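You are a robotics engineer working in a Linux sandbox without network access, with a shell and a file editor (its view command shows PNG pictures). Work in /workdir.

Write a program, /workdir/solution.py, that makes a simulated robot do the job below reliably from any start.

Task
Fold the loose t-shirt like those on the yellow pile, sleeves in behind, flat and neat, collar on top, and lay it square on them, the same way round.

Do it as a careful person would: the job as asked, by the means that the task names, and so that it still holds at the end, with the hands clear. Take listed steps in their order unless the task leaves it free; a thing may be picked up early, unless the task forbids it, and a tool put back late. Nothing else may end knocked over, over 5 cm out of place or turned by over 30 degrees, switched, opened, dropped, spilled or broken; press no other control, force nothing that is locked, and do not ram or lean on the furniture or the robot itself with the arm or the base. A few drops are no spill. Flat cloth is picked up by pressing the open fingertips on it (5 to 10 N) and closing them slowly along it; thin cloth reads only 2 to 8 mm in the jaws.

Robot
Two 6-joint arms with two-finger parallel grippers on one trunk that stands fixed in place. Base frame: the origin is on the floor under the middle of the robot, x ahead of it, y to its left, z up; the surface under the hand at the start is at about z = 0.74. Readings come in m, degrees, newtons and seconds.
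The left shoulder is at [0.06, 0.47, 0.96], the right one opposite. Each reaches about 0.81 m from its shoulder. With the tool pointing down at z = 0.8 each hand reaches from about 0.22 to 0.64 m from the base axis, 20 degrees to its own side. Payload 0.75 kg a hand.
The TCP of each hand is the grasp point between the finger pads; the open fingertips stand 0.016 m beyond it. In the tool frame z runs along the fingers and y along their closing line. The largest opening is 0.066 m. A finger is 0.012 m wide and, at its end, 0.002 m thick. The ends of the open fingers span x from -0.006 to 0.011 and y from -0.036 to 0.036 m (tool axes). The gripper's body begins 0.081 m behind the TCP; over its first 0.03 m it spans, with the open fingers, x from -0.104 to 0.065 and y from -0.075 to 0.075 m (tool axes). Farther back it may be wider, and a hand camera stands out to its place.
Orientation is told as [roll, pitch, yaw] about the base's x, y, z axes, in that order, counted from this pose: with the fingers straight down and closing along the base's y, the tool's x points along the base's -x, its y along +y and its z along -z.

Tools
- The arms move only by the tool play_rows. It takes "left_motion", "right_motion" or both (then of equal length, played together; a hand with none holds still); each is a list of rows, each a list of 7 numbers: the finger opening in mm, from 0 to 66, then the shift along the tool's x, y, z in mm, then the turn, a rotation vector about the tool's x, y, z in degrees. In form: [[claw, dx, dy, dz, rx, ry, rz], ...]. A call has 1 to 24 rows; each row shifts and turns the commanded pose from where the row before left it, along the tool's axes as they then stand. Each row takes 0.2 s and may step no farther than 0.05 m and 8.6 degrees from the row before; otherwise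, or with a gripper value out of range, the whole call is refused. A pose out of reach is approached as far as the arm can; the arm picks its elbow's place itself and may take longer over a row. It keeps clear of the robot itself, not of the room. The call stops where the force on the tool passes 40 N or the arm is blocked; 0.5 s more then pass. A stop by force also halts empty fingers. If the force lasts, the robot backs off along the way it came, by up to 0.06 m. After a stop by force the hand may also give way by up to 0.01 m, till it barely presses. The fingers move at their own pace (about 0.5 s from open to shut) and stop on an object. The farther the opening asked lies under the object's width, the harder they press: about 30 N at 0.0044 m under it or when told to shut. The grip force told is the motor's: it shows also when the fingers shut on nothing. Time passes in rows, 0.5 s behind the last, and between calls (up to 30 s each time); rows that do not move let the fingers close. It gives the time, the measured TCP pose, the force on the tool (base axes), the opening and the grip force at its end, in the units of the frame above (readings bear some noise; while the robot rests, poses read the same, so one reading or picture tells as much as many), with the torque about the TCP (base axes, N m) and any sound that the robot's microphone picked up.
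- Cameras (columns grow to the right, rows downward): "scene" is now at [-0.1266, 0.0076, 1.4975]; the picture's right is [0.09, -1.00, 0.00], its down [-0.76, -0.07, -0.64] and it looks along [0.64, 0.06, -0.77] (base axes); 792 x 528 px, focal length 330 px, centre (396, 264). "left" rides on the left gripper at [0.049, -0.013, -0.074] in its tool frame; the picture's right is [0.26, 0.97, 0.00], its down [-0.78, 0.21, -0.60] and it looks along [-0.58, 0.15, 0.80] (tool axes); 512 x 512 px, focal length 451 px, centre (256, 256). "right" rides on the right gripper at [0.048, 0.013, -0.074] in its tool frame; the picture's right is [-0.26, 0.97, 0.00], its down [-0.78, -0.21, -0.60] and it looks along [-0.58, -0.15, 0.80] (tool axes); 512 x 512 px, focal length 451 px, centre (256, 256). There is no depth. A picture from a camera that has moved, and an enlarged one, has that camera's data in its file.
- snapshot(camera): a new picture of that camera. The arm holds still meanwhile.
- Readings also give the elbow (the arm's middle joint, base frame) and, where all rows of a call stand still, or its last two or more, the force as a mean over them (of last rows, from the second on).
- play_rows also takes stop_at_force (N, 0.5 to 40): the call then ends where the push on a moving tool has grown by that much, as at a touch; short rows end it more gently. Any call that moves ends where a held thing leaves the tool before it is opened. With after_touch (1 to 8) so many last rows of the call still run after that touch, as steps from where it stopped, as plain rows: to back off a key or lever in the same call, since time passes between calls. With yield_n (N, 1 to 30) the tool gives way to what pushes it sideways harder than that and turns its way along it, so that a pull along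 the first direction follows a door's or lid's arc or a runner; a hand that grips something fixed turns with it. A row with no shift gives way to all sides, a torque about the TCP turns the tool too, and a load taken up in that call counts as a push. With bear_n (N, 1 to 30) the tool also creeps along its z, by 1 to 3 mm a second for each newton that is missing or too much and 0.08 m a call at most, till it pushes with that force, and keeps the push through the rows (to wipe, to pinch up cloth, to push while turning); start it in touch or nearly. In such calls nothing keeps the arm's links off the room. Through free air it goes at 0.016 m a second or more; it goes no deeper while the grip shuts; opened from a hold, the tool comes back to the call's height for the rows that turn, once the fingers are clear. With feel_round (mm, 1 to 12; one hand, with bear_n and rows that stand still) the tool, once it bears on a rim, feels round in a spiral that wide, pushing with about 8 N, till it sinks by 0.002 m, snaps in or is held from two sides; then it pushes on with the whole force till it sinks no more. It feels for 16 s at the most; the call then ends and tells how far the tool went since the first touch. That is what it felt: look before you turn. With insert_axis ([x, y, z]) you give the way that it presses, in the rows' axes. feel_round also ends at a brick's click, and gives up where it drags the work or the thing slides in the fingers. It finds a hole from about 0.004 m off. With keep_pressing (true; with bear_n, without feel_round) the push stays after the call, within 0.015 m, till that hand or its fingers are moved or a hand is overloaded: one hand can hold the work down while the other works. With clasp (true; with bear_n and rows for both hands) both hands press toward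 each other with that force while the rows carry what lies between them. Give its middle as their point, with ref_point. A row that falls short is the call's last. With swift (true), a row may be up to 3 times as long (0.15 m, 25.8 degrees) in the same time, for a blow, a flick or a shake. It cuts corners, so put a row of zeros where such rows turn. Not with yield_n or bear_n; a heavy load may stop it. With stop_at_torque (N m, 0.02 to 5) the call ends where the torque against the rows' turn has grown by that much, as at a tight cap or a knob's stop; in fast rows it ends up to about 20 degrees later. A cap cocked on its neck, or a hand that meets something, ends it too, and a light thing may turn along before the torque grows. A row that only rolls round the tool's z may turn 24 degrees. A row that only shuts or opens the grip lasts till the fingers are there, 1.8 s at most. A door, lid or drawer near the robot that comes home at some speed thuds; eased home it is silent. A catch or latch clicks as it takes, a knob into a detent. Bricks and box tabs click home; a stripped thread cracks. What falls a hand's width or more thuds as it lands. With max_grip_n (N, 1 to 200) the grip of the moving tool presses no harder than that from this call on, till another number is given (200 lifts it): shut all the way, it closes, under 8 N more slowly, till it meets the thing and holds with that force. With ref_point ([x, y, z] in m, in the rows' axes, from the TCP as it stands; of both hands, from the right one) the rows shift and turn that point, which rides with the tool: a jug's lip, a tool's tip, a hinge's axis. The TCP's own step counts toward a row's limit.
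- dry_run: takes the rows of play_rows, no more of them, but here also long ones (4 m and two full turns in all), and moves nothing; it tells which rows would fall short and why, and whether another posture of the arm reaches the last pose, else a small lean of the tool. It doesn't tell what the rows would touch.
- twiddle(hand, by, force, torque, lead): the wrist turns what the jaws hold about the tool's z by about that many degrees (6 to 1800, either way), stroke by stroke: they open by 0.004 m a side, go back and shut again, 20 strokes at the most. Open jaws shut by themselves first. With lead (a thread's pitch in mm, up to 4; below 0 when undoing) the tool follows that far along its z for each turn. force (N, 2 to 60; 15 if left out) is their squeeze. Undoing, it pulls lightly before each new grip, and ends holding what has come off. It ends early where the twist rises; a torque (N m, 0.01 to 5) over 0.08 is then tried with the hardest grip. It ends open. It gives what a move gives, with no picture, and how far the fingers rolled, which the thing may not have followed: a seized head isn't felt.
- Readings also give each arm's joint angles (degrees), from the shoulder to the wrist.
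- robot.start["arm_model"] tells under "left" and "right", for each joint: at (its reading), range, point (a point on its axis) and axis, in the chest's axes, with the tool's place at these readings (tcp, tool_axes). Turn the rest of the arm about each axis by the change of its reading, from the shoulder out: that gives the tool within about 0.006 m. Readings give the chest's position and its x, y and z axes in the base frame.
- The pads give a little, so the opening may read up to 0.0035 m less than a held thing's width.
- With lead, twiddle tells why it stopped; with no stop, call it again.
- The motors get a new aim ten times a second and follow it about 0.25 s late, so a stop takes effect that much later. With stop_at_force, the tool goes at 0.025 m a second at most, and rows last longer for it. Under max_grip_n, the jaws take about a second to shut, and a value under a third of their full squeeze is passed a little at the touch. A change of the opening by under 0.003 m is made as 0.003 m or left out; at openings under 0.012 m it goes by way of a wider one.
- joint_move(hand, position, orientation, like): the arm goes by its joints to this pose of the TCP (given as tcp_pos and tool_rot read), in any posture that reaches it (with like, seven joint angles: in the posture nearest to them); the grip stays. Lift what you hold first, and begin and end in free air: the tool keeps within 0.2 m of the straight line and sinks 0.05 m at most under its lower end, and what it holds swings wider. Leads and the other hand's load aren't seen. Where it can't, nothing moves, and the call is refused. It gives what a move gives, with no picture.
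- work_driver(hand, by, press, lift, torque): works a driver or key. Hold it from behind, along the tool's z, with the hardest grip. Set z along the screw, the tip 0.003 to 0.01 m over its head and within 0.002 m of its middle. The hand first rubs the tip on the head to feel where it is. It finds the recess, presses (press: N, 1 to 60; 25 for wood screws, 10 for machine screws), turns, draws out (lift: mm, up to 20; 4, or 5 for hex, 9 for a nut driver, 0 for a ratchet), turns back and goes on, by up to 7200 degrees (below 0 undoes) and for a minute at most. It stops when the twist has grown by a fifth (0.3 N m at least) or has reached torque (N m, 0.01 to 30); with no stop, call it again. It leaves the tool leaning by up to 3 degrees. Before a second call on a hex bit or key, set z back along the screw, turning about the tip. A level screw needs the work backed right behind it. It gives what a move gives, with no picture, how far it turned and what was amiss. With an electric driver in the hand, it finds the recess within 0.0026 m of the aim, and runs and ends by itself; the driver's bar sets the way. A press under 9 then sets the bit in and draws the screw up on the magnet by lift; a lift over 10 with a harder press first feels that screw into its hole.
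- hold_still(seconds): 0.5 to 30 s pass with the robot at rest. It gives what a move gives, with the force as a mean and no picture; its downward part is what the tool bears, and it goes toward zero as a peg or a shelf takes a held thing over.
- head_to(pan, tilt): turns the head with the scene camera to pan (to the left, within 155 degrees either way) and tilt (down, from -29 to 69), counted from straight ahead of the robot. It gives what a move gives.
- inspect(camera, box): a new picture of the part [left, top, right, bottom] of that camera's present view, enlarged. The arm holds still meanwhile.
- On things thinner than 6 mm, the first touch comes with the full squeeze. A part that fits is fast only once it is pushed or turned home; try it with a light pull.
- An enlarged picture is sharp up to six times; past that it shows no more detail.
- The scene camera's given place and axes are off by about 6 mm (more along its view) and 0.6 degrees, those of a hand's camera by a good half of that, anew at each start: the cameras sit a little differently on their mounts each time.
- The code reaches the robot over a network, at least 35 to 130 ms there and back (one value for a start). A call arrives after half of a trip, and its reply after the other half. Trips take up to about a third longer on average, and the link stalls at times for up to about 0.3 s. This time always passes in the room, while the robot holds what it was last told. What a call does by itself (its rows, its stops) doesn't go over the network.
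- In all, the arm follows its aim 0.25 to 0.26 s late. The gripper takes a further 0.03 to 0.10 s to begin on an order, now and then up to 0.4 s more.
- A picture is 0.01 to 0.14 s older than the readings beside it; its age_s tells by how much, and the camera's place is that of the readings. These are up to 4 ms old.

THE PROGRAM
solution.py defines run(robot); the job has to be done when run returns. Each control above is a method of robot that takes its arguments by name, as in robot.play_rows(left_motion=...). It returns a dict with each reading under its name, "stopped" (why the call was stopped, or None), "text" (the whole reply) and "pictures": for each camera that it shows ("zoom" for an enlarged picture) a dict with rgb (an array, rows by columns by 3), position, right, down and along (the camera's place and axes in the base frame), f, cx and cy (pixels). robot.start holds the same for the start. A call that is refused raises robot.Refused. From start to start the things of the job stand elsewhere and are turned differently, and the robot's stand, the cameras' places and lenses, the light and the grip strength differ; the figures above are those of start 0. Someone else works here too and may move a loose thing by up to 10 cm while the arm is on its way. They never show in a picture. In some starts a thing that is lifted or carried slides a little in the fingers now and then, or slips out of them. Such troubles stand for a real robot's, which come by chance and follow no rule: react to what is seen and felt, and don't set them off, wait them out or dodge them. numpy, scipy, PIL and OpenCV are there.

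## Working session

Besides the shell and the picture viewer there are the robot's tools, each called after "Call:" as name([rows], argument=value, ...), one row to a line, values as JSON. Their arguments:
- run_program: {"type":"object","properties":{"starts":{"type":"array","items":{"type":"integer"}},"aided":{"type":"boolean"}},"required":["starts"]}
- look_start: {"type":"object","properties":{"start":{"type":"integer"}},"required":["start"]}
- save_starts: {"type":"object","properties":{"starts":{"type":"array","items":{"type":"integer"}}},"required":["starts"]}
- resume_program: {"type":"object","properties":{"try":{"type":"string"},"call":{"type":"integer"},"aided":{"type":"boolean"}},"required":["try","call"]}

Start 0 reads:
time: 0.0
left_tcp_pos: [0.3043, 0.182, 1.0701]
left_tool_rot: [0.5, 0.3, -0.1]
left_wrist_force: [0.9, -0.1, 0.2]
left_torque: [-0.01, 0.0, -0.02]
left_finger_gap: 0.0661
left_finger_force: 0.0
left_joint angles: [49.7, 3.9, 0.0, 83.3, 0.0, 93.4, 49.6]
left_elbow: [0.112, 0.4091, 1.2551]
right_tcp_pos: [0.2765, -0.0867, 1.0495]
right_tool_rot: [-0.7, 0.4, 0.1]
right_wrist_force: [0.1, 0.4, 0.7]
right_torque: [0.03, 0.02, -0.01]
right_finger_gap: 0.0661
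right_finger_force: 0.1
right_joint angles: [60.5, 16.8, 0.0, 69.5, 0.1, 94.5, 60.4]
right_elbow: [0.1311, -0.345, 1.23]
chest position: [0.0001, -0.0001, 0.96]
chest axes: [[1.0, 0.0, 0.0], [0.0, 1.0, 0.0], [0.0, 0.0, 1.0]]
head pan, tilt: [5.4, 50.1]
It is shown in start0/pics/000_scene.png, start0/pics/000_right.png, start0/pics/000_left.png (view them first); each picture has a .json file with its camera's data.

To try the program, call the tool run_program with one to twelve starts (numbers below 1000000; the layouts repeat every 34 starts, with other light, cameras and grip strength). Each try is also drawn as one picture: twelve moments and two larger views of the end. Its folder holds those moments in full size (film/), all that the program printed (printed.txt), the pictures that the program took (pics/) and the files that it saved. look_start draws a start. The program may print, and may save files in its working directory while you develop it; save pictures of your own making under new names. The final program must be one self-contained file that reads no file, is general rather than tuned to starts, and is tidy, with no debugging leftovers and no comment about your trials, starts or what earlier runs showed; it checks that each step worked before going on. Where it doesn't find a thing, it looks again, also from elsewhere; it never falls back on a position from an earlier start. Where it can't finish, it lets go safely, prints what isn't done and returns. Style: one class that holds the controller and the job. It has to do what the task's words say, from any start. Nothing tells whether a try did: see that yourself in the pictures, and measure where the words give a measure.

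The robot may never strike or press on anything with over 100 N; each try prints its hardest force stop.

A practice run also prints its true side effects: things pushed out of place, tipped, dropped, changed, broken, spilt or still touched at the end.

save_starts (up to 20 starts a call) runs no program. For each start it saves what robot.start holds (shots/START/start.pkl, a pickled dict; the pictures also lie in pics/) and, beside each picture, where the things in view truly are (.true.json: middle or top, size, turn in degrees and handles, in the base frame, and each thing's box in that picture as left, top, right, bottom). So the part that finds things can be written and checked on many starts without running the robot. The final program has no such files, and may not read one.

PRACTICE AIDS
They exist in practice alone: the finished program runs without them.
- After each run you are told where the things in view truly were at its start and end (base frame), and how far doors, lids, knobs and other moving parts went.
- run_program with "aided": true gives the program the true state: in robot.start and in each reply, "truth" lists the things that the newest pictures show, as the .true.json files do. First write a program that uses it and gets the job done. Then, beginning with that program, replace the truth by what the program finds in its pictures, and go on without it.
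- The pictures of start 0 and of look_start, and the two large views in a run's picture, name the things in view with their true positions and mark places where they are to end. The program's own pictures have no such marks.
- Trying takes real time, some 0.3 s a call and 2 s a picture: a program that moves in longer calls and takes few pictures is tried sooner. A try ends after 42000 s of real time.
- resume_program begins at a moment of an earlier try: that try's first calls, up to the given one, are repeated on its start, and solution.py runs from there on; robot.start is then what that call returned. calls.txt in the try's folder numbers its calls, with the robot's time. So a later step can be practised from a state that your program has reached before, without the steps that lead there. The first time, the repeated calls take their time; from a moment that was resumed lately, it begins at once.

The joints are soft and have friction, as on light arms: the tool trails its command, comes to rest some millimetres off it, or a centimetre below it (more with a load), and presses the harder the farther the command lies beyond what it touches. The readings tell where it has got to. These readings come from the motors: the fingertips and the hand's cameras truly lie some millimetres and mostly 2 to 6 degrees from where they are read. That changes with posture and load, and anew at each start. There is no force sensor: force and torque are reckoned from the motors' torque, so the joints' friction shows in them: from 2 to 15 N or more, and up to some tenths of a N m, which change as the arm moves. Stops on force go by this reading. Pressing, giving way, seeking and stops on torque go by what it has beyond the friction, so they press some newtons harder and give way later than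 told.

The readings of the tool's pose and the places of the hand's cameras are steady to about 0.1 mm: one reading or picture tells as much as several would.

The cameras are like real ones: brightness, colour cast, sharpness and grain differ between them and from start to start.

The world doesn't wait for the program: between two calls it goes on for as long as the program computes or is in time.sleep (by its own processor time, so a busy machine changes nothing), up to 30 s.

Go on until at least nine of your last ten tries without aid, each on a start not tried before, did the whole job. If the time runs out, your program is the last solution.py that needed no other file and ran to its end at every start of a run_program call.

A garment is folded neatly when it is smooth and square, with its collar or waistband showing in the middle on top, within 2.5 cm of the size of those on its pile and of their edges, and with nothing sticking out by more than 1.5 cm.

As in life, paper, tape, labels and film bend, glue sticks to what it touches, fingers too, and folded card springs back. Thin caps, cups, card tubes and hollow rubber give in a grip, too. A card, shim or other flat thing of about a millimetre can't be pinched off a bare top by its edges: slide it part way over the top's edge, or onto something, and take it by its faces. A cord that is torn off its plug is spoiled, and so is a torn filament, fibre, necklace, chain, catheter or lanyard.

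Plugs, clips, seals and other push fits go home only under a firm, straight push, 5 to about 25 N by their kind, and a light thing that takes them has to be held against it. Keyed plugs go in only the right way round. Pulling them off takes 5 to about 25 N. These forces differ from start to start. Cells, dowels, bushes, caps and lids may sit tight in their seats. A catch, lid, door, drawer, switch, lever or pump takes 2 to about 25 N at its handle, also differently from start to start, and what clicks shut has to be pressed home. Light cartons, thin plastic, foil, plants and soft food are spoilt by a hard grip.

```bash
cd /workdir; ls -laR . | head -50; cat start0/pics/*.json; nproc; free -g; python3 -c "import cv2, scipy, numpy; print(cv2.__version__, scipy.__version__, numpy.__version__)"
```

```text
.:
total 16
drwxr-xr-x  4 agent agent 4096 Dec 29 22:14 .
drwxr-xr-x 22 root  root  4096 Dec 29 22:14 ..
drwxr-xr-x  2 agent agent 4096 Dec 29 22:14 pics
drwxr-xr-x  3 agent agent 4096 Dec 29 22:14 start0

./pics:
total 8
drwxr-xr-x 2 agent agent 4096 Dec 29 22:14 .
drwxr-xr-x 4 agent agent 4096 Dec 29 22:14 ..

./start0:
total 12
drwxr-xr-x 3 agent agent 4096 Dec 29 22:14 .
drwxr-xr-x 4 agent agent 4096 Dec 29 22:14 ..
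drwxr-xr-x 2 agent agent 4096 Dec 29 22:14 pics

./start0/pics:
total 1128
drwxr-xr-x 2 agent agent   4096 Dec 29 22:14 .
drwxr-xr-x 3 agent agent   4096 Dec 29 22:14 ..
-rw-r--r-- 1 agent agent    198 Jan  1  1970 000_left.json
-rw-r--r-- 1 agent agent 355550 Jan  1  1970 000_left.png
-rw-r--r-- 1 agent agent    201 Jan  1  1970 000_right.json
-rw-r--r-- 1 agent agent 326274 Jan  1  1970 000_right.png
-rw-r--r-- 1 agent agent    199 Jan  1  1970 000_scene.json
-rw-r--r-- 1 agent agent 447317 Jan  1  1970 000_scene.png
{"position": [0.2552, 0.1688, 1.1439], "right": [-0.2565, 0.9665, 0.0099], "down": [0.7792, 0.2007, 0.5937], "along": [0.5719, 0.1599, -0.8046], "f": 450.9, "cx": 256.0, "cy": 256.0, "age_s": 0.026}{"position": [0.2284, -0.0725, 1.1233], "right": [0.2532, 0.9673, -0.0133], "down": [0.7808, -0.1962, 0.5933], "along": [0.5712, -0.1607, -0.8049], "f": 450.9, "cx": 256.0, "cy": 256.0, "age_s": 0.025}{"position": [-0.1266, 0.0076, 1.4975], "right": [0.0941, -0.9956, 0.0], "down": [-0.7632, -0.0722, -0.6421], "along": [0.6393, 0.0604, -0.7666], "f": 329.9, "cx": 396.0, "cy": 264.0, "age_s": 0.021}2
               total        used        free      shared  buff/cache   available
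Mem:               3           0           3           0           0           3
Swap:              0           0           0
4.12.0 1.16.1 2.3.5
```

View /workdir/start0/pics/000_scene.png

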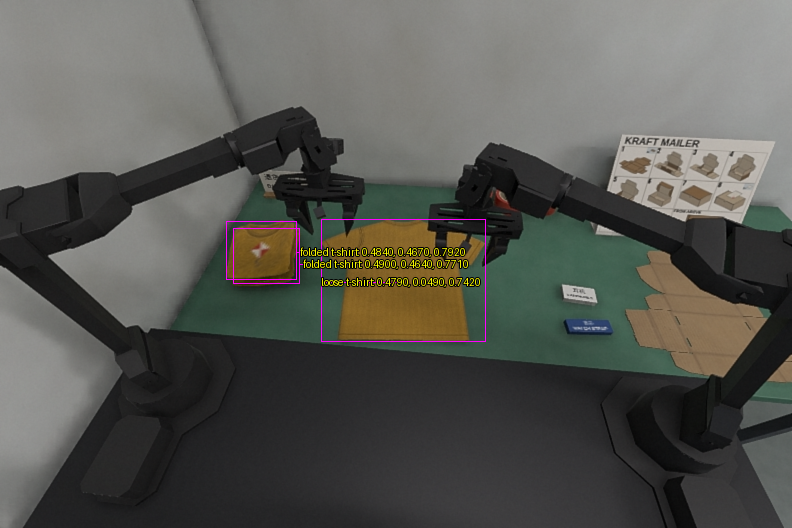

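View /workdir/start0/pics/000_left.png

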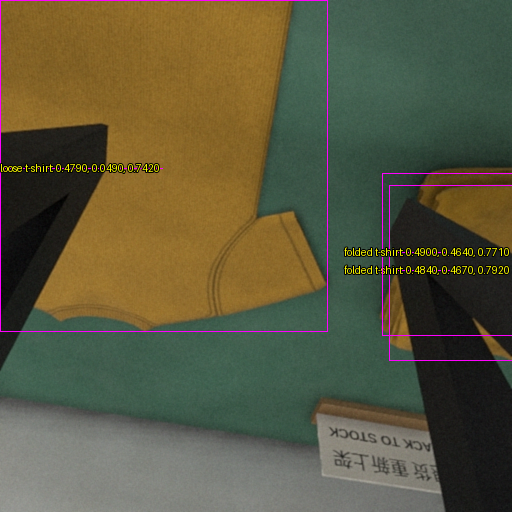

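View /workdir/start0/pics/000_right.png

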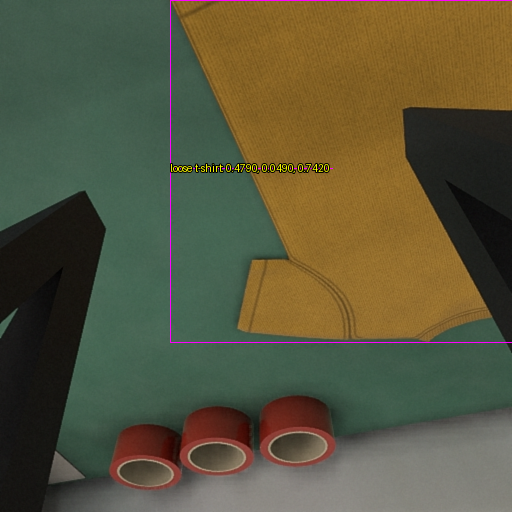

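Call:
save_starts(starts=[0,1,2,3,4,5,6,7,8,9,10,11,12,13,14,15,16,17,18,19])

```text
shots/0: start.pkl, pics/000_scene.true.json, pics/000_right.true.json, pics/000_left.true.json
shots/1: start.pkl, pics/000_scene.true.json, pics/000_right.true.json, pics/000_left.true.json
shots/2: start.pkl, pics/000_scene.true.json, pics/000_right.true.json, pics/000_left.true.json
shots/3: start.pkl, pics/000_scene.true.json, pics/000_right.true.json, pics/000_left.true.json
shots/4: start.pkl, pics/000_scene.true.json, pics/000_right.true.json, pics/000_left.true.json
shots/5: start.pkl, pics/000_scene.true.json, pics/000_right.true.json, pics/000_left.true.json
shots/6: start.pkl, pics/000_scene.true.json, pics/000_right.true.json, pics/000_left.true.json
shots/7: start.pkl, pics/000_scene.true.json, pics/000_right.true.json, pics/000_left.true.json
shots/8: start.pkl, pics/000_scene.true.json, pics/000_right.true.json, pics/000_left.true.json
shots/9: start.pkl, pics/000_scene.true.json, pics/000_right.true.json, pics/000_left.true.json
shots/10: start.pkl, pics/000_scene.true.json, pics/000_right.true.json, pics/000_left.true.json
shots/11: start.pkl, pics/000_scene.true.json, pics/000_right.true.json, pics/000_left.true.json
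shots/12: start.pkl, pics/000_scene.true.json, pics/000_right.true.json, pics/000_left.true.json
shots/13: start.pkl, pics/000_scene.true.json, pics/000_right.true.json, pics/000_left.true.json
shots/14: start.pkl, pics/000_scene.true.json, pics/000_right.true.json, pics/000_left.true.json
shots/15: start.pkl, pics/000_scene.true.json, pics/000_right.true.json, pics/000_left.true.json
shots/16: start.pkl, pics/000_scene.true.json, pics/000_right.true.json, pics/000_left.true.json
shots/17: start.pkl, pics/000_scene.true.json, pics/000_right.true.json, pics/000_left.true.json
shots/18: start.pkl, pics/000_scene.true.json, pics/000_right.true.json, pics/000_left.true.json
shots/19: start.pkl, pics/000_scene.true.json, pics/000_right.true.json, pics/000_left.true.json
```

```bash
cd /workdir; ls shots/0 shots/0/pics; cat shots/0/pics/000_scene.true.json; echo; python3 -c "
import pickle
d=pickle.load(open('shots/0/start.pkl','rb'))
for k,v in d.items():
    if k=='pictures':
        for c,p in v.items(): print(c,{a:(b.shape if a=='rgb' else b) for a,b in p.items()})
    else: print(k,':',v)
"
python3 -c "
import json
for s in range(20):
    t=json.load(open(f'shots/{s}/pics/000_scene.true.json'))
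    print(s,t)
" | cut -c1-900
```

```text
shots/0:
pics
start.pkl

shots/0/pics:
000_left.json
000_left.png
000_left.true.json
000_right.json
000_right.png
000_right.true.json
000_scene.json
000_scene.png
000_scene.true.json
{"time_s": 0.0, "things": [{"name": "loose t-shirt", "centre": [0.479, 0.049, 0.742], "corners": [[0.234, 0.194, 0.742], [0.263, -0.138, 0.742], [0.616, -0.193, 0.743], [0.572, 0.31, 0.743]], "top_z": 0.748, "own_corners": [[0.263, -0.138, 0.742], [0.234, 0.194, 0.742], [0.572, 0.31, 0.743], [0.616, -0.193, 0.743]], "lies_open": 1.0, "neck": [0.681, 0.066, 0.742], "box": [321, 219, 485, 341]}, {"name": "folded t-shirt", "centre": [0.484, 0.467, 0.792], "size": [0.189, 0.229, 0.021], "yaw": -77.0, "tilt": 0, "foot_top_z": [0.782, 0.802], "box": [226, 221, 296, 279]}, {"name": "folded t-shirt", "centre": [0.49, 0.464, 0.771], "size": [0.189, 0.229, 0.021], "yaw": -76.0, "tilt": 0, "foot_top_z": [0.758, 0.783], "box": [233, 228, 299, 283]}]}
stopped : None
text : time: 0.0
left_tcp_pos: [0.3043, 0.182, 1.0701]
left_tool_rot: [0.5, 0.3, -0.1]
left_wrist_force: [0.9, -0.1, 0.2]
left_torque: [-0.01, 0.0, -0.02]
left_finger_gap: 0.0661
left_finger_force: 0.0
left_joint angles: [49.7, 3.9, 0.0, 83.3, 0.0, 93.4, 49.6]
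left_elbow: [0.112, 0.4091, 1.2551]
right_tcp_pos: [0.2765, -0.0867, 1.0495]
right_tool_rot: [-0.7, 0.4, 0.1]
right_wrist_force: [0.1, 0.4, 0.7]
right_torque: [0.03, 0.02, -0.01]
right_finger_gap: 0.0661
right_finger_force: 0.1
right_joint angles: [60.5, 16.8, 0.0, 69.5, 0.1, 94.5, 60.4]
right_elbow: [0.1311, -0.345, 1.23]
chest position: [0.0001, -0.0001, 0.96]
chest axes: [[1.0, 0.0, 0.0], [0.0, 1.0, 0.0], [0.0, 0.0, 1.0]]
head pan, tilt: [5.4, 50.1]
time : 0.0
left_tcp_pos : [0.3043, 0.182, 1.0701]
left_tool_rot : [0.5, 0.3, -0.1]
left_wrist_force : [0.9, -0.1, 0.2]
left_torque : [-0.01, 0.0, -0.02]
left_finger_gap : 0.0661
left_finger_force : 0.0
left_joint angles : [49.7, 3.9, 0.0, 83.3, 0.0, 93.4, 49.6]
left_elbow : [0.112, 0.4091, 1.2551]
right_tcp_pos : [0.2765, -0.0867, 1.0495]
right_tool_rot : [-0.7, 0.4, 0.1]
right_wrist_force : [0.1, 0.4, 0.7]
right_torque : [0.03, 0.02, -0.01]
right_finger_gap : 0.0661
right_finger_force : 0.1
right_joint angles : [60.5, 16.8, 0.0, 69.5, 0.1, 94.5, 60.4]
right_elbow : [0.1311, -0.345, 1.23]
chest position : [0.0001, -0.0001, 0.96]
chest axes : [[1.0, 0.0, 0.0], [0.0, 1.0, 0.0], [0.0, 0.0, 1.0]]
head pan, tilt : [5.4, 50.1]
scene {'position': array([-0.1266,  0.0076,  1.4975]), 'right': array([ 0.0941, -0.9956,  0.    ]), 'down': array([-0.7632, -0.0722, -0.6421]), 'along': array([ 0.6393,  0.0604, -0.7666]), 'f': 329.9, 'cx': 396.0, 'cy': 264.0, 'age_s': 0.021, 'rgb': (528, 792, 3)}
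right {'position': array([ 0.2284, -0.0725,  1.1233]), 'right': array([ 0.2532,  0.9673, -0.0133]), 'down': array([ 0.7808, -0.1962,  0.5933]), 'along': array([ 0.5712, -0.1607, -0.8049]), 'f': 450.9, 'cx': 256.0, 'cy': 256.0, 'age_s': 0.025, 'rgb': (512, 512, 3)}
left {'position': array([0.2552, 0.1688, 1.1439]), 'right': array([-0.2565,  0.9665,  0.0099]), 'down': array([0.7792, 0.2007, 0.5937]), 'along': array([ 0.5719,  0.1599, -0.8046]), 'f': 450.9, 'cx': 256.0, 'cy': 256.0, 'age_s': 0.026, 'rgb': (512, 512, 3)}
arm_model : {'left': {'at': [49.7, 3.93, 0.0, 83.27, -0.03, 93.39, 49.6], 'range': [[-175.0, 175.0], [-104.0, 70.0], [0.0, 0.0], [2.0, 178.0], [-175.0, 175.0], [-105.0, 126.0], [-175.0, 175.0]], 'point': [[0.06, 0.47, -0.048], [0.06, 0.47, 0.0], [0.06, 0.47, 0.0], [0.1117, 0.409, 0.2952], [0.2409, 0.2567, 0.305], [0.3055, 0.1805, 0.3099], [0.3048, 0.1813, 0.2052]], 'axis': [[0.0, 0.0, -1.0], [0.7627, 0.6467, 0.0], [0.0, 0.0, 0.0], [0.7627, 0.6467, 0.0], [-0.646, 0.7618, -0.0489], [0.7627, 0.6468, 0.0005], [0.0062, -0.0081, 0.9999]], 'slides': [False, False, False, False, False, False, False], 'tcp': [0.3043, 0.1821, 0.1102], 'tool_axes': [[-1.0, 0.001, 0.0054], [0.001, 1.0, 0.0081], [-0.0054, 0.0081, -1.0]]}, 'right': {'at': [60.5, 16.82, 0.0, 69.51, 0.05, 94.49, 60.41], 'range': [[-175.0, 175.0], [-104.0, 70.0], [0.0, 0.0], [2.0, 178.0], [-175.0, 175.0], [-105.0, 126.0], [-175.0, 175.0]], 'point': [[0.06, -0.47, -0.0481], [0.06, -0.47, 0.0], [0.06, -0.47, 0.0], [0.1308, -0.3448, 0.2699], [0.2291, -0.1711, 0.2827], [0.2782, -0.0843, 0.2891], [0.2774, -0.0855, 0.1844]], 'axis': [[0.0, 0.0, 1.0], [-0.8704, 0.4924, 0.0], [0.0, 0.0, 0.0], [-0.8704, 0.4924, 0.0], [0.4914, 0.8686, 0.064], [-0.8704, 0.4923, 0.0009], [-0.0078, -0.012, -0.9999]], 'slides': [False, False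, False, False, False, False, False], 'tcp': [0.2767, -0.0867, 0.0894], 'tool_axes': [[-1.0, -0.0009, 0.007], [-0.001, 0.9999, -0.012], [-0.007, -0.012, -0.9999]]}}
0 {'time_s': 0.0, 'things': [{'name': 'loose t-shirt', 'centre': [0.479, 0.049, 0.742], 'corners': [[0.234, 0.194, 0.742], [0.263, -0.138, 0.742], [0.616, -0.193, 0.743], [0.572, 0.31, 0.743]], 'top_z': 0.748, 'own_corners': [[0.263, -0.138, 0.742], [0.234, 0.194, 0.742], [0.572, 0.31, 0.743], [0.616, -0.193, 0.743]], 'lies_open': 1.0, 'neck': [0.681, 0.066, 0.742], 'box': [321, 219, 485, 341]}, {'name': 'folded t-shirt', 'centre': [0.484, 0.467, 0.792], 'size': [0.189, 0.229, 0.021], 'yaw': -77.0, 'tilt': 0, 'foot_top_z': [0.782, 0.802], 'box': [226, 221, 296, 279]}, {'name': 'folded t-shirt', 'centre': [0.49, 0.464, 0.771], 'size': [0.189, 0.229, 0.021], 'yaw': -76.0, 'tilt': 0, 'foot_top_z': [0.758, 0.783], 'box': [233, 228, 299, 283]}]}
1 {'time_s': 0.0, 'things': [{'name': 'loose t-shirt', 'centre': [0.479, 0.049, 0.742], 'corners': [[0.234, 0.194, 0.742], [0.263, -0.138, 0.742], [0.616, -0.193, 0.743], [0.572, 0.31, 0.743]], 'top_z': 0.748, 'own_corners': [[0.263, -0.138, 0.742], [0.234, 0.194, 0.742], [0.572, 0.31, 0.743], [0.616, -0.193, 0.743]], 'lies_open': 1.0, 'neck': [0.681, 0.066, 0.742], 'box': [350, 104, 565, 272]}, {'name': 'folded t-shirt', 'centre': [0.481, 0.433, 0.792], 'size': [0.189, 0.229, 0.021], 'yaw': -86.0, 'tilt': 0, 'foot_top_z': [0.782, 0.802], 'box': [241, 93, 337, 170]}, {'name': 'folded t-shirt', 'centre': [0.487, 0.43, 0.771], 'size': [0.189, 0.229, 0.021], 'yaw': -85.0, 'tilt': 0, 'foot_top_z': [0.758, 0.783], 'box': [247, 111, 340, 176]}, {'name': 'watch strap box', 'centre': [0.328, -0.442, 0.748], 'size': [0.11, 0.036, 0.017], 'yaw': -86.0, 'tilt': 0, 'foot_top_z': [0.74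, 0.757], 'box'
2 {'time_s': 0.0, 'things': [{'name': 'loose t-shirt', 'centre': [0.479, 0.049, 0.742], 'corners': [[0.234, 0.194, 0.742], [0.263, -0.138, 0.742], [0.616, -0.193, 0.743], [0.572, 0.31, 0.743]], 'top_z': 0.748, 'own_corners': [[0.263, -0.138, 0.742], [0.234, 0.194, 0.742], [0.572, 0.31, 0.743], [0.616, -0.193, 0.743]], 'lies_open': 1.0, 'neck': [0.681, 0.066, 0.742], 'box': [351, 160, 515, 289]}, {'name': 'folded t-shirt', 'centre': [0.478, 0.44, 0.792], 'size': [0.189, 0.229, 0.021], 'yaw': -89.0, 'tilt': 0, 'foot_top_z': [0.782, 0.802], 'box': [262, 152, 340, 211]}, {'name': 'folded t-shirt', 'centre': [0.485, 0.434, 0.771], 'size': [0.189, 0.229, 0.021], 'yaw': -88.0, 'tilt': 0, 'foot_top_z': [0.758, 0.783], 'box': [267, 167, 342, 216]}, {'name': 'watch strap box', 'centre': [0.328, -0.442, 0.748], 'size': [0.11, 0.036, 0.017], 'yaw': -86.0, 'tilt': 0, 'foot_top_z': [0.74, 0.757], 'box
3 {'time_s': 0.0, 'things': [{'name': 'loose t-shirt', 'centre': [0.479, 0.049, 0.742], 'corners': [[0.234, 0.194, 0.742], [0.263, -0.138, 0.742], [0.616, -0.193, 0.743], [0.572, 0.31, 0.743]], 'top_z': 0.748, 'own_corners': [[0.263, -0.138, 0.742], [0.234, 0.194, 0.742], [0.572, 0.31, 0.743], [0.616, -0.193, 0.743]], 'lies_open': 1.0, 'neck': [0.681, 0.066, 0.742], 'box': [248, 192, 416, 324]}, {'name': 'folded t-shirt', 'centre': [0.472, 0.479, 0.792], 'size': [0.189, 0.229, 0.021], 'yaw': -103.0, 'tilt': 0, 'foot_top_z': [0.782, 0.802], 'box': [128, 223, 223, 291]}, {'name': 'folded t-shirt', 'centre': [0.473, 0.466, 0.771], 'size': [0.189, 0.229, 0.021], 'yaw': -102.0, 'tilt': 0, 'foot_top_z': [0.758, 0.783], 'box': [136, 233, 228, 295]}]}
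4 {'time_s': 0.0, 'things': [{'name': 'loose t-shirt', 'centre': [0.479, 0.049, 0.742], 'corners': [[0.234, 0.194, 0.742], [0.263, -0.138, 0.742], [0.616, -0.193, 0.743], [0.572, 0.31, 0.743]], 'top_z': 0.748, 'own_corners': [[0.263, -0.138, 0.742], [0.234, 0.194, 0.742], [0.572, 0.31, 0.743], [0.616, -0.193, 0.743]], 'lies_open': 1.0, 'neck': [0.681, 0.066, 0.742], 'box': [256, 211, 415, 339]}, {'name': 'folded t-shirt', 'centre': [0.431, 0.459, 0.792], 'size': [0.189, 0.229, 0.021], 'yaw': -110.0, 'tilt': 0, 'foot_top_z': [0.782, 0.802], 'box': [140, 247, 238, 319]}, {'name': 'folded t-shirt', 'centre': [0.431, 0.45, 0.771], 'size': [0.189, 0.229, 0.021], 'yaw': -108.0, 'tilt': 0, 'foot_top_z': [0.758, 0.783], 'box': [147, 262, 243, 323]}, {'name': 'folded t-shirt', 'centre': [0.438, 0.456, 0.75], 'size': [0.189, 0.229, 0.021], 'yaw': -111.0, 'tilt': 0, 'foot_top_z': [0.738, 0.762], 'b
5 {'time_s': 0.0, 'things': [{'name': 'loose t-shirt', 'centre': [0.479, 0.049, 0.742], 'corners': [[0.234, 0.194, 0.742], [0.263, -0.138, 0.742], [0.616, -0.193, 0.743], [0.572, 0.31, 0.743]], 'top_z': 0.748, 'own_corners': [[0.263, -0.138, 0.742], [0.234, 0.194, 0.742], [0.572, 0.31, 0.743], [0.616, -0.193, 0.743]], 'lies_open': 1.0, 'neck': [0.681, 0.066, 0.742], 'box': [268, 118, 433, 249]}, {'name': 'watch strap box', 'centre': [0.328, -0.442, 0.748], 'size': [0.11, 0.036, 0.017], 'yaw': -86.0, 'tilt': 0, 'foot_top_z': [0.74, 0.757], 'box': [509, 191, 552, 210]}, {'name': 'folded t-shirt', 'centre': [0.441, 0.445, 0.792], 'size': [0.189, 0.229, 0.021], 'yaw': -90.0, 'tilt': 0, 'foot_top_z': [0.782, 0.802], 'box': [173, 150, 249, 217]}, {'name': 'earphone box', 'centre': [0.428, -0.442, 0.748], 'size': [0.085, 0.046, 0.017], 'yaw': -95.0, 'tilt': 0, 'foot_top_z': [0.74, 0.757], 'box'
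6 {'time_s': 0.0, 'things': [{'name': 'loose t-shirt', 'centre': [0.479, 0.049, 0.742], 'corners': [[0.234, 0.194, 0.742], [0.263, -0.138, 0.742], [0.616, -0.193, 0.743], [0.572, 0.31, 0.743]], 'top_z': 0.748, 'own_corners': [[0.263, -0.138, 0.742], [0.234, 0.194, 0.742], [0.572, 0.31, 0.743], [0.616, -0.193, 0.743]], 'lies_open': 1.0, 'neck': [0.681, 0.066, 0.742], 'box': [312, 218, 463, 333]}, {'name': 'folded t-shirt', 'centre': [0.506, 0.451, 0.792], 'size': [0.189, 0.229, 0.021], 'yaw': -89.0, 'tilt': 0, 'foot_top_z': [0.782, 0.802], 'box': [226, 221, 299, 273]}, {'name': 'folded t-shirt', 'centre': [0.513, 0.446, 0.771], 'size': [0.189, 0.229, 0.021], 'yaw': -88.0, 'tilt': 0, 'foot_top_z': [0.758, 0.783], 'box': [231, 229, 302, 278]}, {'name': 'folded t-shirt', 'centre': [0.516, 0.45, 0.75], 'size': [0.189, 0.229, 0.021], 'yaw': -90.0, 'tilt': 0, 'foot_top_z': [0.738, 0.762], 'box'
7 {'time_s': 0.0, 'things': [{'name': 'loose t-shirt', 'centre': [0.479, 0.049, 0.742], 'corners': [[0.234, 0.194, 0.742], [0.263, -0.137, 0.742], [0.616, -0.193, 0.743], [0.572, 0.31, 0.743]], 'top_z': 0.748, 'own_corners': [[0.263, -0.137, 0.742], [0.234, 0.194, 0.742], [0.572, 0.31, 0.743], [0.616, -0.193, 0.743]], 'lies_open': 1.0, 'neck': [0.681, 0.066, 0.742], 'box': [364, 113, 528, 243]}, {'name': 'folded t-shirt', 'centre': [0.507, 0.448, 0.792], 'size': [0.189, 0.229, 0.021], 'yaw': -90.0, 'tilt': 0, 'foot_top_z': [0.782, 0.802], 'box': [279, 95, 354, 155]}, {'name': 'folded t-shirt', 'centre': [0.513, 0.441, 0.771], 'size': [0.189, 0.229, 0.021], 'yaw': -89.0, 'tilt': 0, 'foot_top_z': [0.758, 0.783], 'box': [283, 112, 356, 160]}, {'name': 'folded t-shirt', 'centre': [0.516, 0.445, 0.75], 'size': [0.189, 0.229, 0.021], 'yaw': -92.0, 'tilt': 0, 'foot_top_z': [0.738, 0.762], 'box'
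8 {'time_s': 0.0, 'things': [{'name': 'loose t-shirt', 'centre': [0.479, 0.049, 0.742], 'corners': [[0.234, 0.194, 0.742], [0.263, -0.137, 0.742], [0.616, -0.193, 0.743], [0.572, 0.31, 0.743]], 'top_z': 0.748, 'own_corners': [[0.263, -0.137, 0.742], [0.234, 0.194, 0.742], [0.572, 0.31, 0.743], [0.616, -0.193, 0.743]], 'lies_open': 1.0, 'neck': [0.681, 0.066, 0.742], 'box': [385, 232, 554, 374]}, {'name': 'folded t-shirt', 'centre': [0.478, 0.449, 0.792], 'size': [0.189, 0.229, 0.021], 'yaw': -75.0, 'tilt': 0, 'foot_top_z': [0.782, 0.802], 'box': [305, 212, 374, 265]}, {'name': 'folded t-shirt', 'centre': [0.484, 0.445, 0.771], 'size': [0.189, 0.229, 0.021], 'yaw': -74.0, 'tilt': 0, 'foot_top_z': [0.758, 0.783], 'box': [309, 224, 376, 269]}, {'name': 'folded t-shirt', 'centre': [0.488, 0.455, 0.75], 'size': [0.189, 0.229, 0.021], 'yaw': -77.0, 'tilt': 0, 'foot_top_z': [0.738, 0.762], 'box
9 {'time_s': 0.0, 'things': [{'name': 'loose t-shirt', 'centre': [0.479, 0.049, 0.742], 'corners': [[0.234, 0.194, 0.742], [0.263, -0.138, 0.742], [0.616, -0.193, 0.743], [0.572, 0.31, 0.743]], 'top_z': 0.748, 'own_corners': [[0.263, -0.138, 0.742], [0.234, 0.194, 0.742], [0.572, 0.31, 0.743], [0.616, -0.193, 0.743]], 'lies_open': 1.0, 'neck': [0.681, 0.066, 0.742], 'box': [396, 89, 623, 274]}, {'name': 'folded t-shirt', 'centre': [0.433, 0.446, 0.792], 'size': [0.189, 0.229, 0.021], 'yaw': -80.0, 'tilt': 0, 'foot_top_z': [0.782, 0.802], 'box': [281, 67, 380, 148]}, {'name': 'folded t-shirt', 'centre': [0.44, 0.445, 0.771], 'size': [0.189, 0.229, 0.021], 'yaw': -79.0, 'tilt': 0, 'foot_top_z': [0.758, 0.783], 'box': [286, 89, 382, 155]}, {'name': 'folded t-shirt', 'centre': [0.444, 0.452, 0.75], 'size': [0.189, 0.229, 0.021], 'yaw': -81.0, 'tilt': 0, 'foot_top_z': [0.738, 0.762], 'box': [
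10 {'time_s': 0.0, 'things': [{'name': 'loose t-shirt', 'centre': [0.479, 0.049, 0.742], 'corners': [[0.234, 0.194, 0.742], [0.263, -0.138, 0.742], [0.616, -0.193, 0.743], [0.572, 0.31, 0.743]], 'top_z': 0.748, 'own_corners': [[0.263, -0.138, 0.742], [0.234, 0.194, 0.742], [0.572, 0.31, 0.743], [0.616, -0.193, 0.743]], 'lies_open': 1.0, 'neck': [0.681, 0.066, 0.742], 'box': [250, 195, 442, 349]}, {'name': 'folded t-shirt', 'centre': [0.405, 0.447, 0.792], 'size': [0.189, 0.229, 0.021], 'yaw': -65.0, 'tilt': 0, 'foot_top_z': [0.782, 0.802], 'box': [127, 238, 225, 330]}, {'name': 'folded t-shirt', 'centre': [0.411, 0.438, 0.771], 'size': [0.189, 0.229, 0.021], 'yaw': -64.0, 'tilt': 0, 'foot_top_z': [0.758, 0.783], 'box': [152, 243, 232, 334]}, {'name': 'folded t-shirt', 'centre': [0.413, 0.447, 0.75], 'size': [0.189, 0.229, 0.021], 'yaw': -67.0, 'tilt': 0, 'foot_top_z': [0.738, 0.762], 'bo
11 {'time_s': 0.0, 'things': [{'name': 'loose t-shirt', 'centre': [0.479, 0.049, 0.742], 'corners': [[0.234, 0.194, 0.742], [0.263, -0.137, 0.742], [0.616, -0.193, 0.743], [0.572, 0.31, 0.743]], 'top_z': 0.748, 'own_corners': [[0.263, -0.137, 0.742], [0.234, 0.194, 0.742], [0.572, 0.31, 0.743], [0.616, -0.193, 0.743]], 'lies_open': 1.0, 'neck': [0.681, 0.066, 0.742], 'box': [263, 128, 463, 283]}, {'name': 'watch strap box', 'centre': [0.328, -0.442, 0.748], 'size': [0.11, 0.036, 0.017], 'yaw': -86.0, 'tilt': 0, 'foot_top_z': [0.74, 0.757], 'box': [555, 226, 610, 247]}, {'name': 'earphone box', 'centre': [0.428, -0.442, 0.748], 'size': [0.085, 0.046, 0.017], 'yaw': -95.0, 'tilt': 0, 'foot_top_z': [0.74, 0.757], 'box': [551, 191, 592, 212]}]}
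12 {'time_s': 0.0, 'things': [{'name': 'loose t-shirt', 'centre': [0.479, 0.049, 0.742], 'corners': [[0.234, 0.194, 0.742], [0.263, -0.138, 0.742], [0.616, -0.193, 0.743], [0.572, 0.31, 0.743]], 'top_z': 0.748, 'own_corners': [[0.263, -0.138, 0.742], [0.234, 0.194, 0.742], [0.572, 0.31, 0.743], [0.616, -0.193, 0.743]], 'lies_open': 1.0, 'neck': [0.681, 0.066, 0.742], 'box': [381, 173, 592, 350]}, {'name': 'watch strap box', 'centre': [0.328, -0.442, 0.748], 'size': [0.11, 0.036, 0.017], 'yaw': -86.0, 'tilt': 0, 'foot_top_z': [0.74, 0.757], 'box': [683, 352, 756, 389]}, {'name': 'earphone box', 'centre': [0.428, -0.442, 0.748], 'size': [0.085, 0.046, 0.017], 'yaw': -95.0, 'tilt': 0, 'foot_top_z': [0.74, 0.757], 'box': [688, 305, 741, 344]}]}
13 {'time_s': 0.0, 'things': [{'name': 'loose t-shirt', 'centre': [0.479, 0.049, 0.742], 'corners': [[0.234, 0.194, 0.742], [0.263, -0.138, 0.742], [0.616, -0.193, 0.743], [0.572, 0.31, 0.743]], 'top_z': 0.748, 'own_corners': [[0.263, -0.138, 0.742], [0.234, 0.194, 0.742], [0.572, 0.31, 0.743], [0.616, -0.193, 0.743]], 'lies_open': 1.0, 'neck': [0.681, 0.066, 0.742], 'box': [294, 236, 469, 377]}, {'name': 'folded t-shirt', 'centre': [0.435, 0.473, 0.792], 'size': [0.189, 0.229, 0.021], 'yaw': -89.0, 'tilt': 0, 'foot_top_z': [0.782, 0.802], 'box': [167, 258, 263, 329]}, {'name': 'folded t-shirt', 'centre': [0.441, 0.468, 0.771], 'size': [0.189, 0.229, 0.021], 'yaw': -88.0, 'tilt': 0, 'foot_top_z': [0.758, 0.783], 'box': [174, 268, 267, 334]}, {'name': 'folded t-shirt', 'centre': [0.444, 0.472, 0.75], 'size': [0.189, 0.229, 0.021], 'yaw': -91.0, 'tilt': 0, 'foot_top_z': [0.738, 0.762], 'bo
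14 {'time_s': 0.0, 'things': [{'name': 'loose t-shirt', 'centre': [0.479, 0.049, 0.742], 'corners': [[0.234, 0.194, 0.742], [0.263, -0.138, 0.742], [0.616, -0.193, 0.743], [0.572, 0.31, 0.743]], 'top_z': 0.748, 'own_corners': [[0.263, -0.138, 0.742], [0.234, 0.194, 0.742], [0.572, 0.31, 0.743], [0.616, -0.193, 0.743]], 'lies_open': 1.0, 'neck': [0.681, 0.066, 0.742], 'box': [370, 97, 543, 244]}, {'name': 'folded t-shirt', 'centre': [0.424, 0.467, 0.792], 'size': [0.189, 0.229, 0.021], 'yaw': -88.0, 'tilt': 0, 'foot_top_z': [0.782, 0.802], 'box': [255, 92, 343, 163]}, {'name': 'folded t-shirt', 'centre': [0.43, 0.462, 0.771], 'size': [0.189, 0.229, 0.021], 'yaw': -87.0, 'tilt': 0, 'foot_top_z': [0.758, 0.783], 'box': [261, 111, 345, 168]}, {'name': 'folded t-shirt', 'centre': [0.435, 0.466, 0.75], 'size': [0.189, 0.229, 0.021], 'yaw': -90.0, 'tilt': 0, 'foot_top_z': [0.738, 0.762], 'box':
15 {'time_s': 0.0, 'things': [{'name': 'loose t-shirt', 'centre': [0.479, 0.049, 0.742], 'corners': [[0.234, 0.194, 0.742], [0.263, -0.137, 0.742], [0.616, -0.193, 0.743], [0.572, 0.31, 0.743]], 'top_z': 0.748, 'own_corners': [[0.263, -0.137, 0.742], [0.234, 0.194, 0.742], [0.572, 0.31, 0.743], [0.616, -0.193, 0.743]], 'lies_open': 1.0, 'neck': [0.681, 0.066, 0.742], 'box': [310, 169, 495, 309]}, {'name': 'folded t-shirt', 'centre': [0.396, 0.439, 0.792], 'size': [0.189, 0.229, 0.021], 'yaw': -75.0, 'tilt': 0, 'foot_top_z': [0.782, 0.802], 'box': [199, 195, 280, 271]}, {'name': 'folded t-shirt', 'centre': [0.402, 0.436, 0.771], 'size': [0.189, 0.229, 0.021], 'yaw': -74.0, 'tilt': 0, 'foot_top_z': [0.758, 0.783], 'box': [209, 203, 284, 276]}, {'name': 'folded t-shirt', 'centre': [0.406, 0.445, 0.75], 'size': [0.189, 0.229, 0.021], 'yaw': -76.0, 'tilt': 0, 'foot_top_z': [0.738, 0.762], 'bo
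16 {'time_s': 0.0, 'things': [{'name': 'loose t-shirt', 'centre': [0.479, 0.049, 0.742], 'corners': [[0.234, 0.194, 0.742], [0.263, -0.138, 0.742], [0.616, -0.193, 0.743], [0.572, 0.31, 0.743]], 'top_z': 0.748, 'own_corners': [[0.263, -0.138, 0.742], [0.234, 0.194, 0.742], [0.572, 0.31, 0.743], [0.616, -0.193, 0.743]], 'lies_open': 1.0, 'neck': [0.681, 0.066, 0.742], 'box': [307, 184, 504, 331]}, {'name': 'folded t-shirt', 'centre': [0.48, 0.451, 0.792], 'size': [0.189, 0.229, 0.021], 'yaw': -77.0, 'tilt': 0, 'foot_top_z': [0.782, 0.802], 'box': [199, 187, 282, 258]}, {'name': 'folded t-shirt', 'centre': [0.487, 0.449, 0.771], 'size': [0.189, 0.229, 0.021], 'yaw': -76.0, 'tilt': 0, 'foot_top_z': [0.758, 0.783], 'box': [208, 195, 285, 263]}, {'name': 'folded t-shirt', 'centre': [0.491, 0.457, 0.75], 'size': [0.189, 0.229, 0.021], 'yaw': -78.0, 'tilt': 0, 'foot_top_z': [0.738, 0.762], 'box
17 {'time_s': 0.0, 'things': [{'name': 'loose t-shirt', 'centre': [0.479, 0.049, 0.742], 'corners': [[0.234, 0.194, 0.742], [0.263, -0.138, 0.742], [0.616, -0.193, 0.743], [0.572, 0.31, 0.743]], 'top_z': 0.748, 'own_corners': [[0.263, -0.138, 0.742], [0.234, 0.194, 0.742], [0.572, 0.31, 0.743], [0.616, -0.193, 0.743]], 'lies_open': 1.0, 'neck': [0.681, 0.066, 0.742], 'box': [365, 123, 572, 294]}, {'name': 'folded t-shirt', 'centre': [0.386, 0.476, 0.792], 'size': [0.189, 0.229, 0.021], 'yaw': -89.0, 'tilt': 0, 'foot_top_z': [0.782, 0.802], 'box': [218, 127, 324, 210]}, {'name': 'folded t-shirt', 'centre': [0.393, 0.47, 0.771], 'size': [0.189, 0.229, 0.021], 'yaw': -88.0, 'tilt': 0, 'foot_top_z': [0.758, 0.783], 'box': [224, 150, 327, 216]}, {'name': 'folded t-shirt', 'centre': [0.395, 0.475, 0.75], 'size': [0.189, 0.229, 0.021], 'yaw': -91.0, 'tilt': 0, 'foot_top_z': [0.738, 0.762], 'box
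18 {'time_s': 0.0, 'things': [{'name': 'loose t-shirt', 'centre': [0.479, 0.049, 0.742], 'corners': [[0.234, 0.194, 0.742], [0.263, -0.137, 0.742], [0.616, -0.193, 0.743], [0.572, 0.31, 0.743]], 'top_z': 0.748, 'own_corners': [[0.263, -0.137, 0.742], [0.234, 0.194, 0.742], [0.572, 0.31, 0.743], [0.616, -0.193, 0.743]], 'lies_open': 1.0, 'neck': [0.681, 0.066, 0.742], 'box': [282, 128, 456, 263]}, {'name': 'folded t-shirt', 'centre': [0.41, 0.449, 0.792], 'size': [0.189, 0.229, 0.021], 'yaw': -107.0, 'tilt': 0, 'foot_top_z': [0.782, 0.802], 'box': [170, 162, 266, 238]}, {'name': 'folded t-shirt', 'centre': [0.411, 0.438, 0.771], 'size': [0.189, 0.229, 0.021], 'yaw': -106.0, 'tilt': 0, 'foot_top_z': [0.758, 0.783], 'box': [177, 182, 271, 243]}, {'name': 'folded t-shirt', 'centre': [0.417, 0.444, 0.75], 'size': [0.189, 0.229, 0.021], 'yaw': -108.0, 'tilt': 0, 'foot_top_z': [0.738, 0.762], '
19 {'time_s': 0.0, 'things': [{'name': 'loose t-shirt', 'centre': [0.479, 0.049, 0.742], 'corners': [[0.234, 0.194, 0.742], [0.263, -0.138, 0.742], [0.616, -0.193, 0.743], [0.572, 0.31, 0.743]], 'top_z': 0.748, 'own_corners': [[0.263, -0.138, 0.742], [0.234, 0.194, 0.742], [0.572, 0.31, 0.743], [0.616, -0.193, 0.743]], 'lies_open': 1.0, 'neck': [0.681, 0.066, 0.742], 'box': [267, 109, 469, 263]}, {'name': 'folded t-shirt', 'centre': [0.501, 0.451, 0.792], 'size': [0.189, 0.229, 0.021], 'yaw': -68.0, 'tilt': 0, 'foot_top_z': [0.782, 0.802], 'box': [155, 117, 245, 197]}, {'name': 'folded t-shirt', 'centre': [0.507, 0.443, 0.771], 'size': [0.189, 0.229, 0.021], 'yaw': -67.0, 'tilt': 0, 'foot_top_z': [0.758, 0.783], 'box': [177, 123, 252, 202]}, {'name': 'folded t-shirt', 'centre': [0.51, 0.453, 0.75], 'size': [0.189, 0.229, 0.021], 'yaw': -69.0, 'tilt': 0, 'foot_top_z': [0.738, 0.762], 'box
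```

```bash
cd /workdir; mkdir -p view; python3 -c "
from PIL import Image
import pickle
for g in range(2):
    W=Image.new('RGB',(3*640,4*330))
    for i in range(10):
        s=g*10+i
        d=pickle.load(open(f'shots/{s}/start.pkl','rb'))
        im=Image.fromarray(d['pictures']['scene']['rgb']).crop((76,90,716,420))
        W.paste(im,((i%3)*640,(i//3)*330))
    W.save(f'view/starts{g}.png')
"
```

```text
(no output)
```

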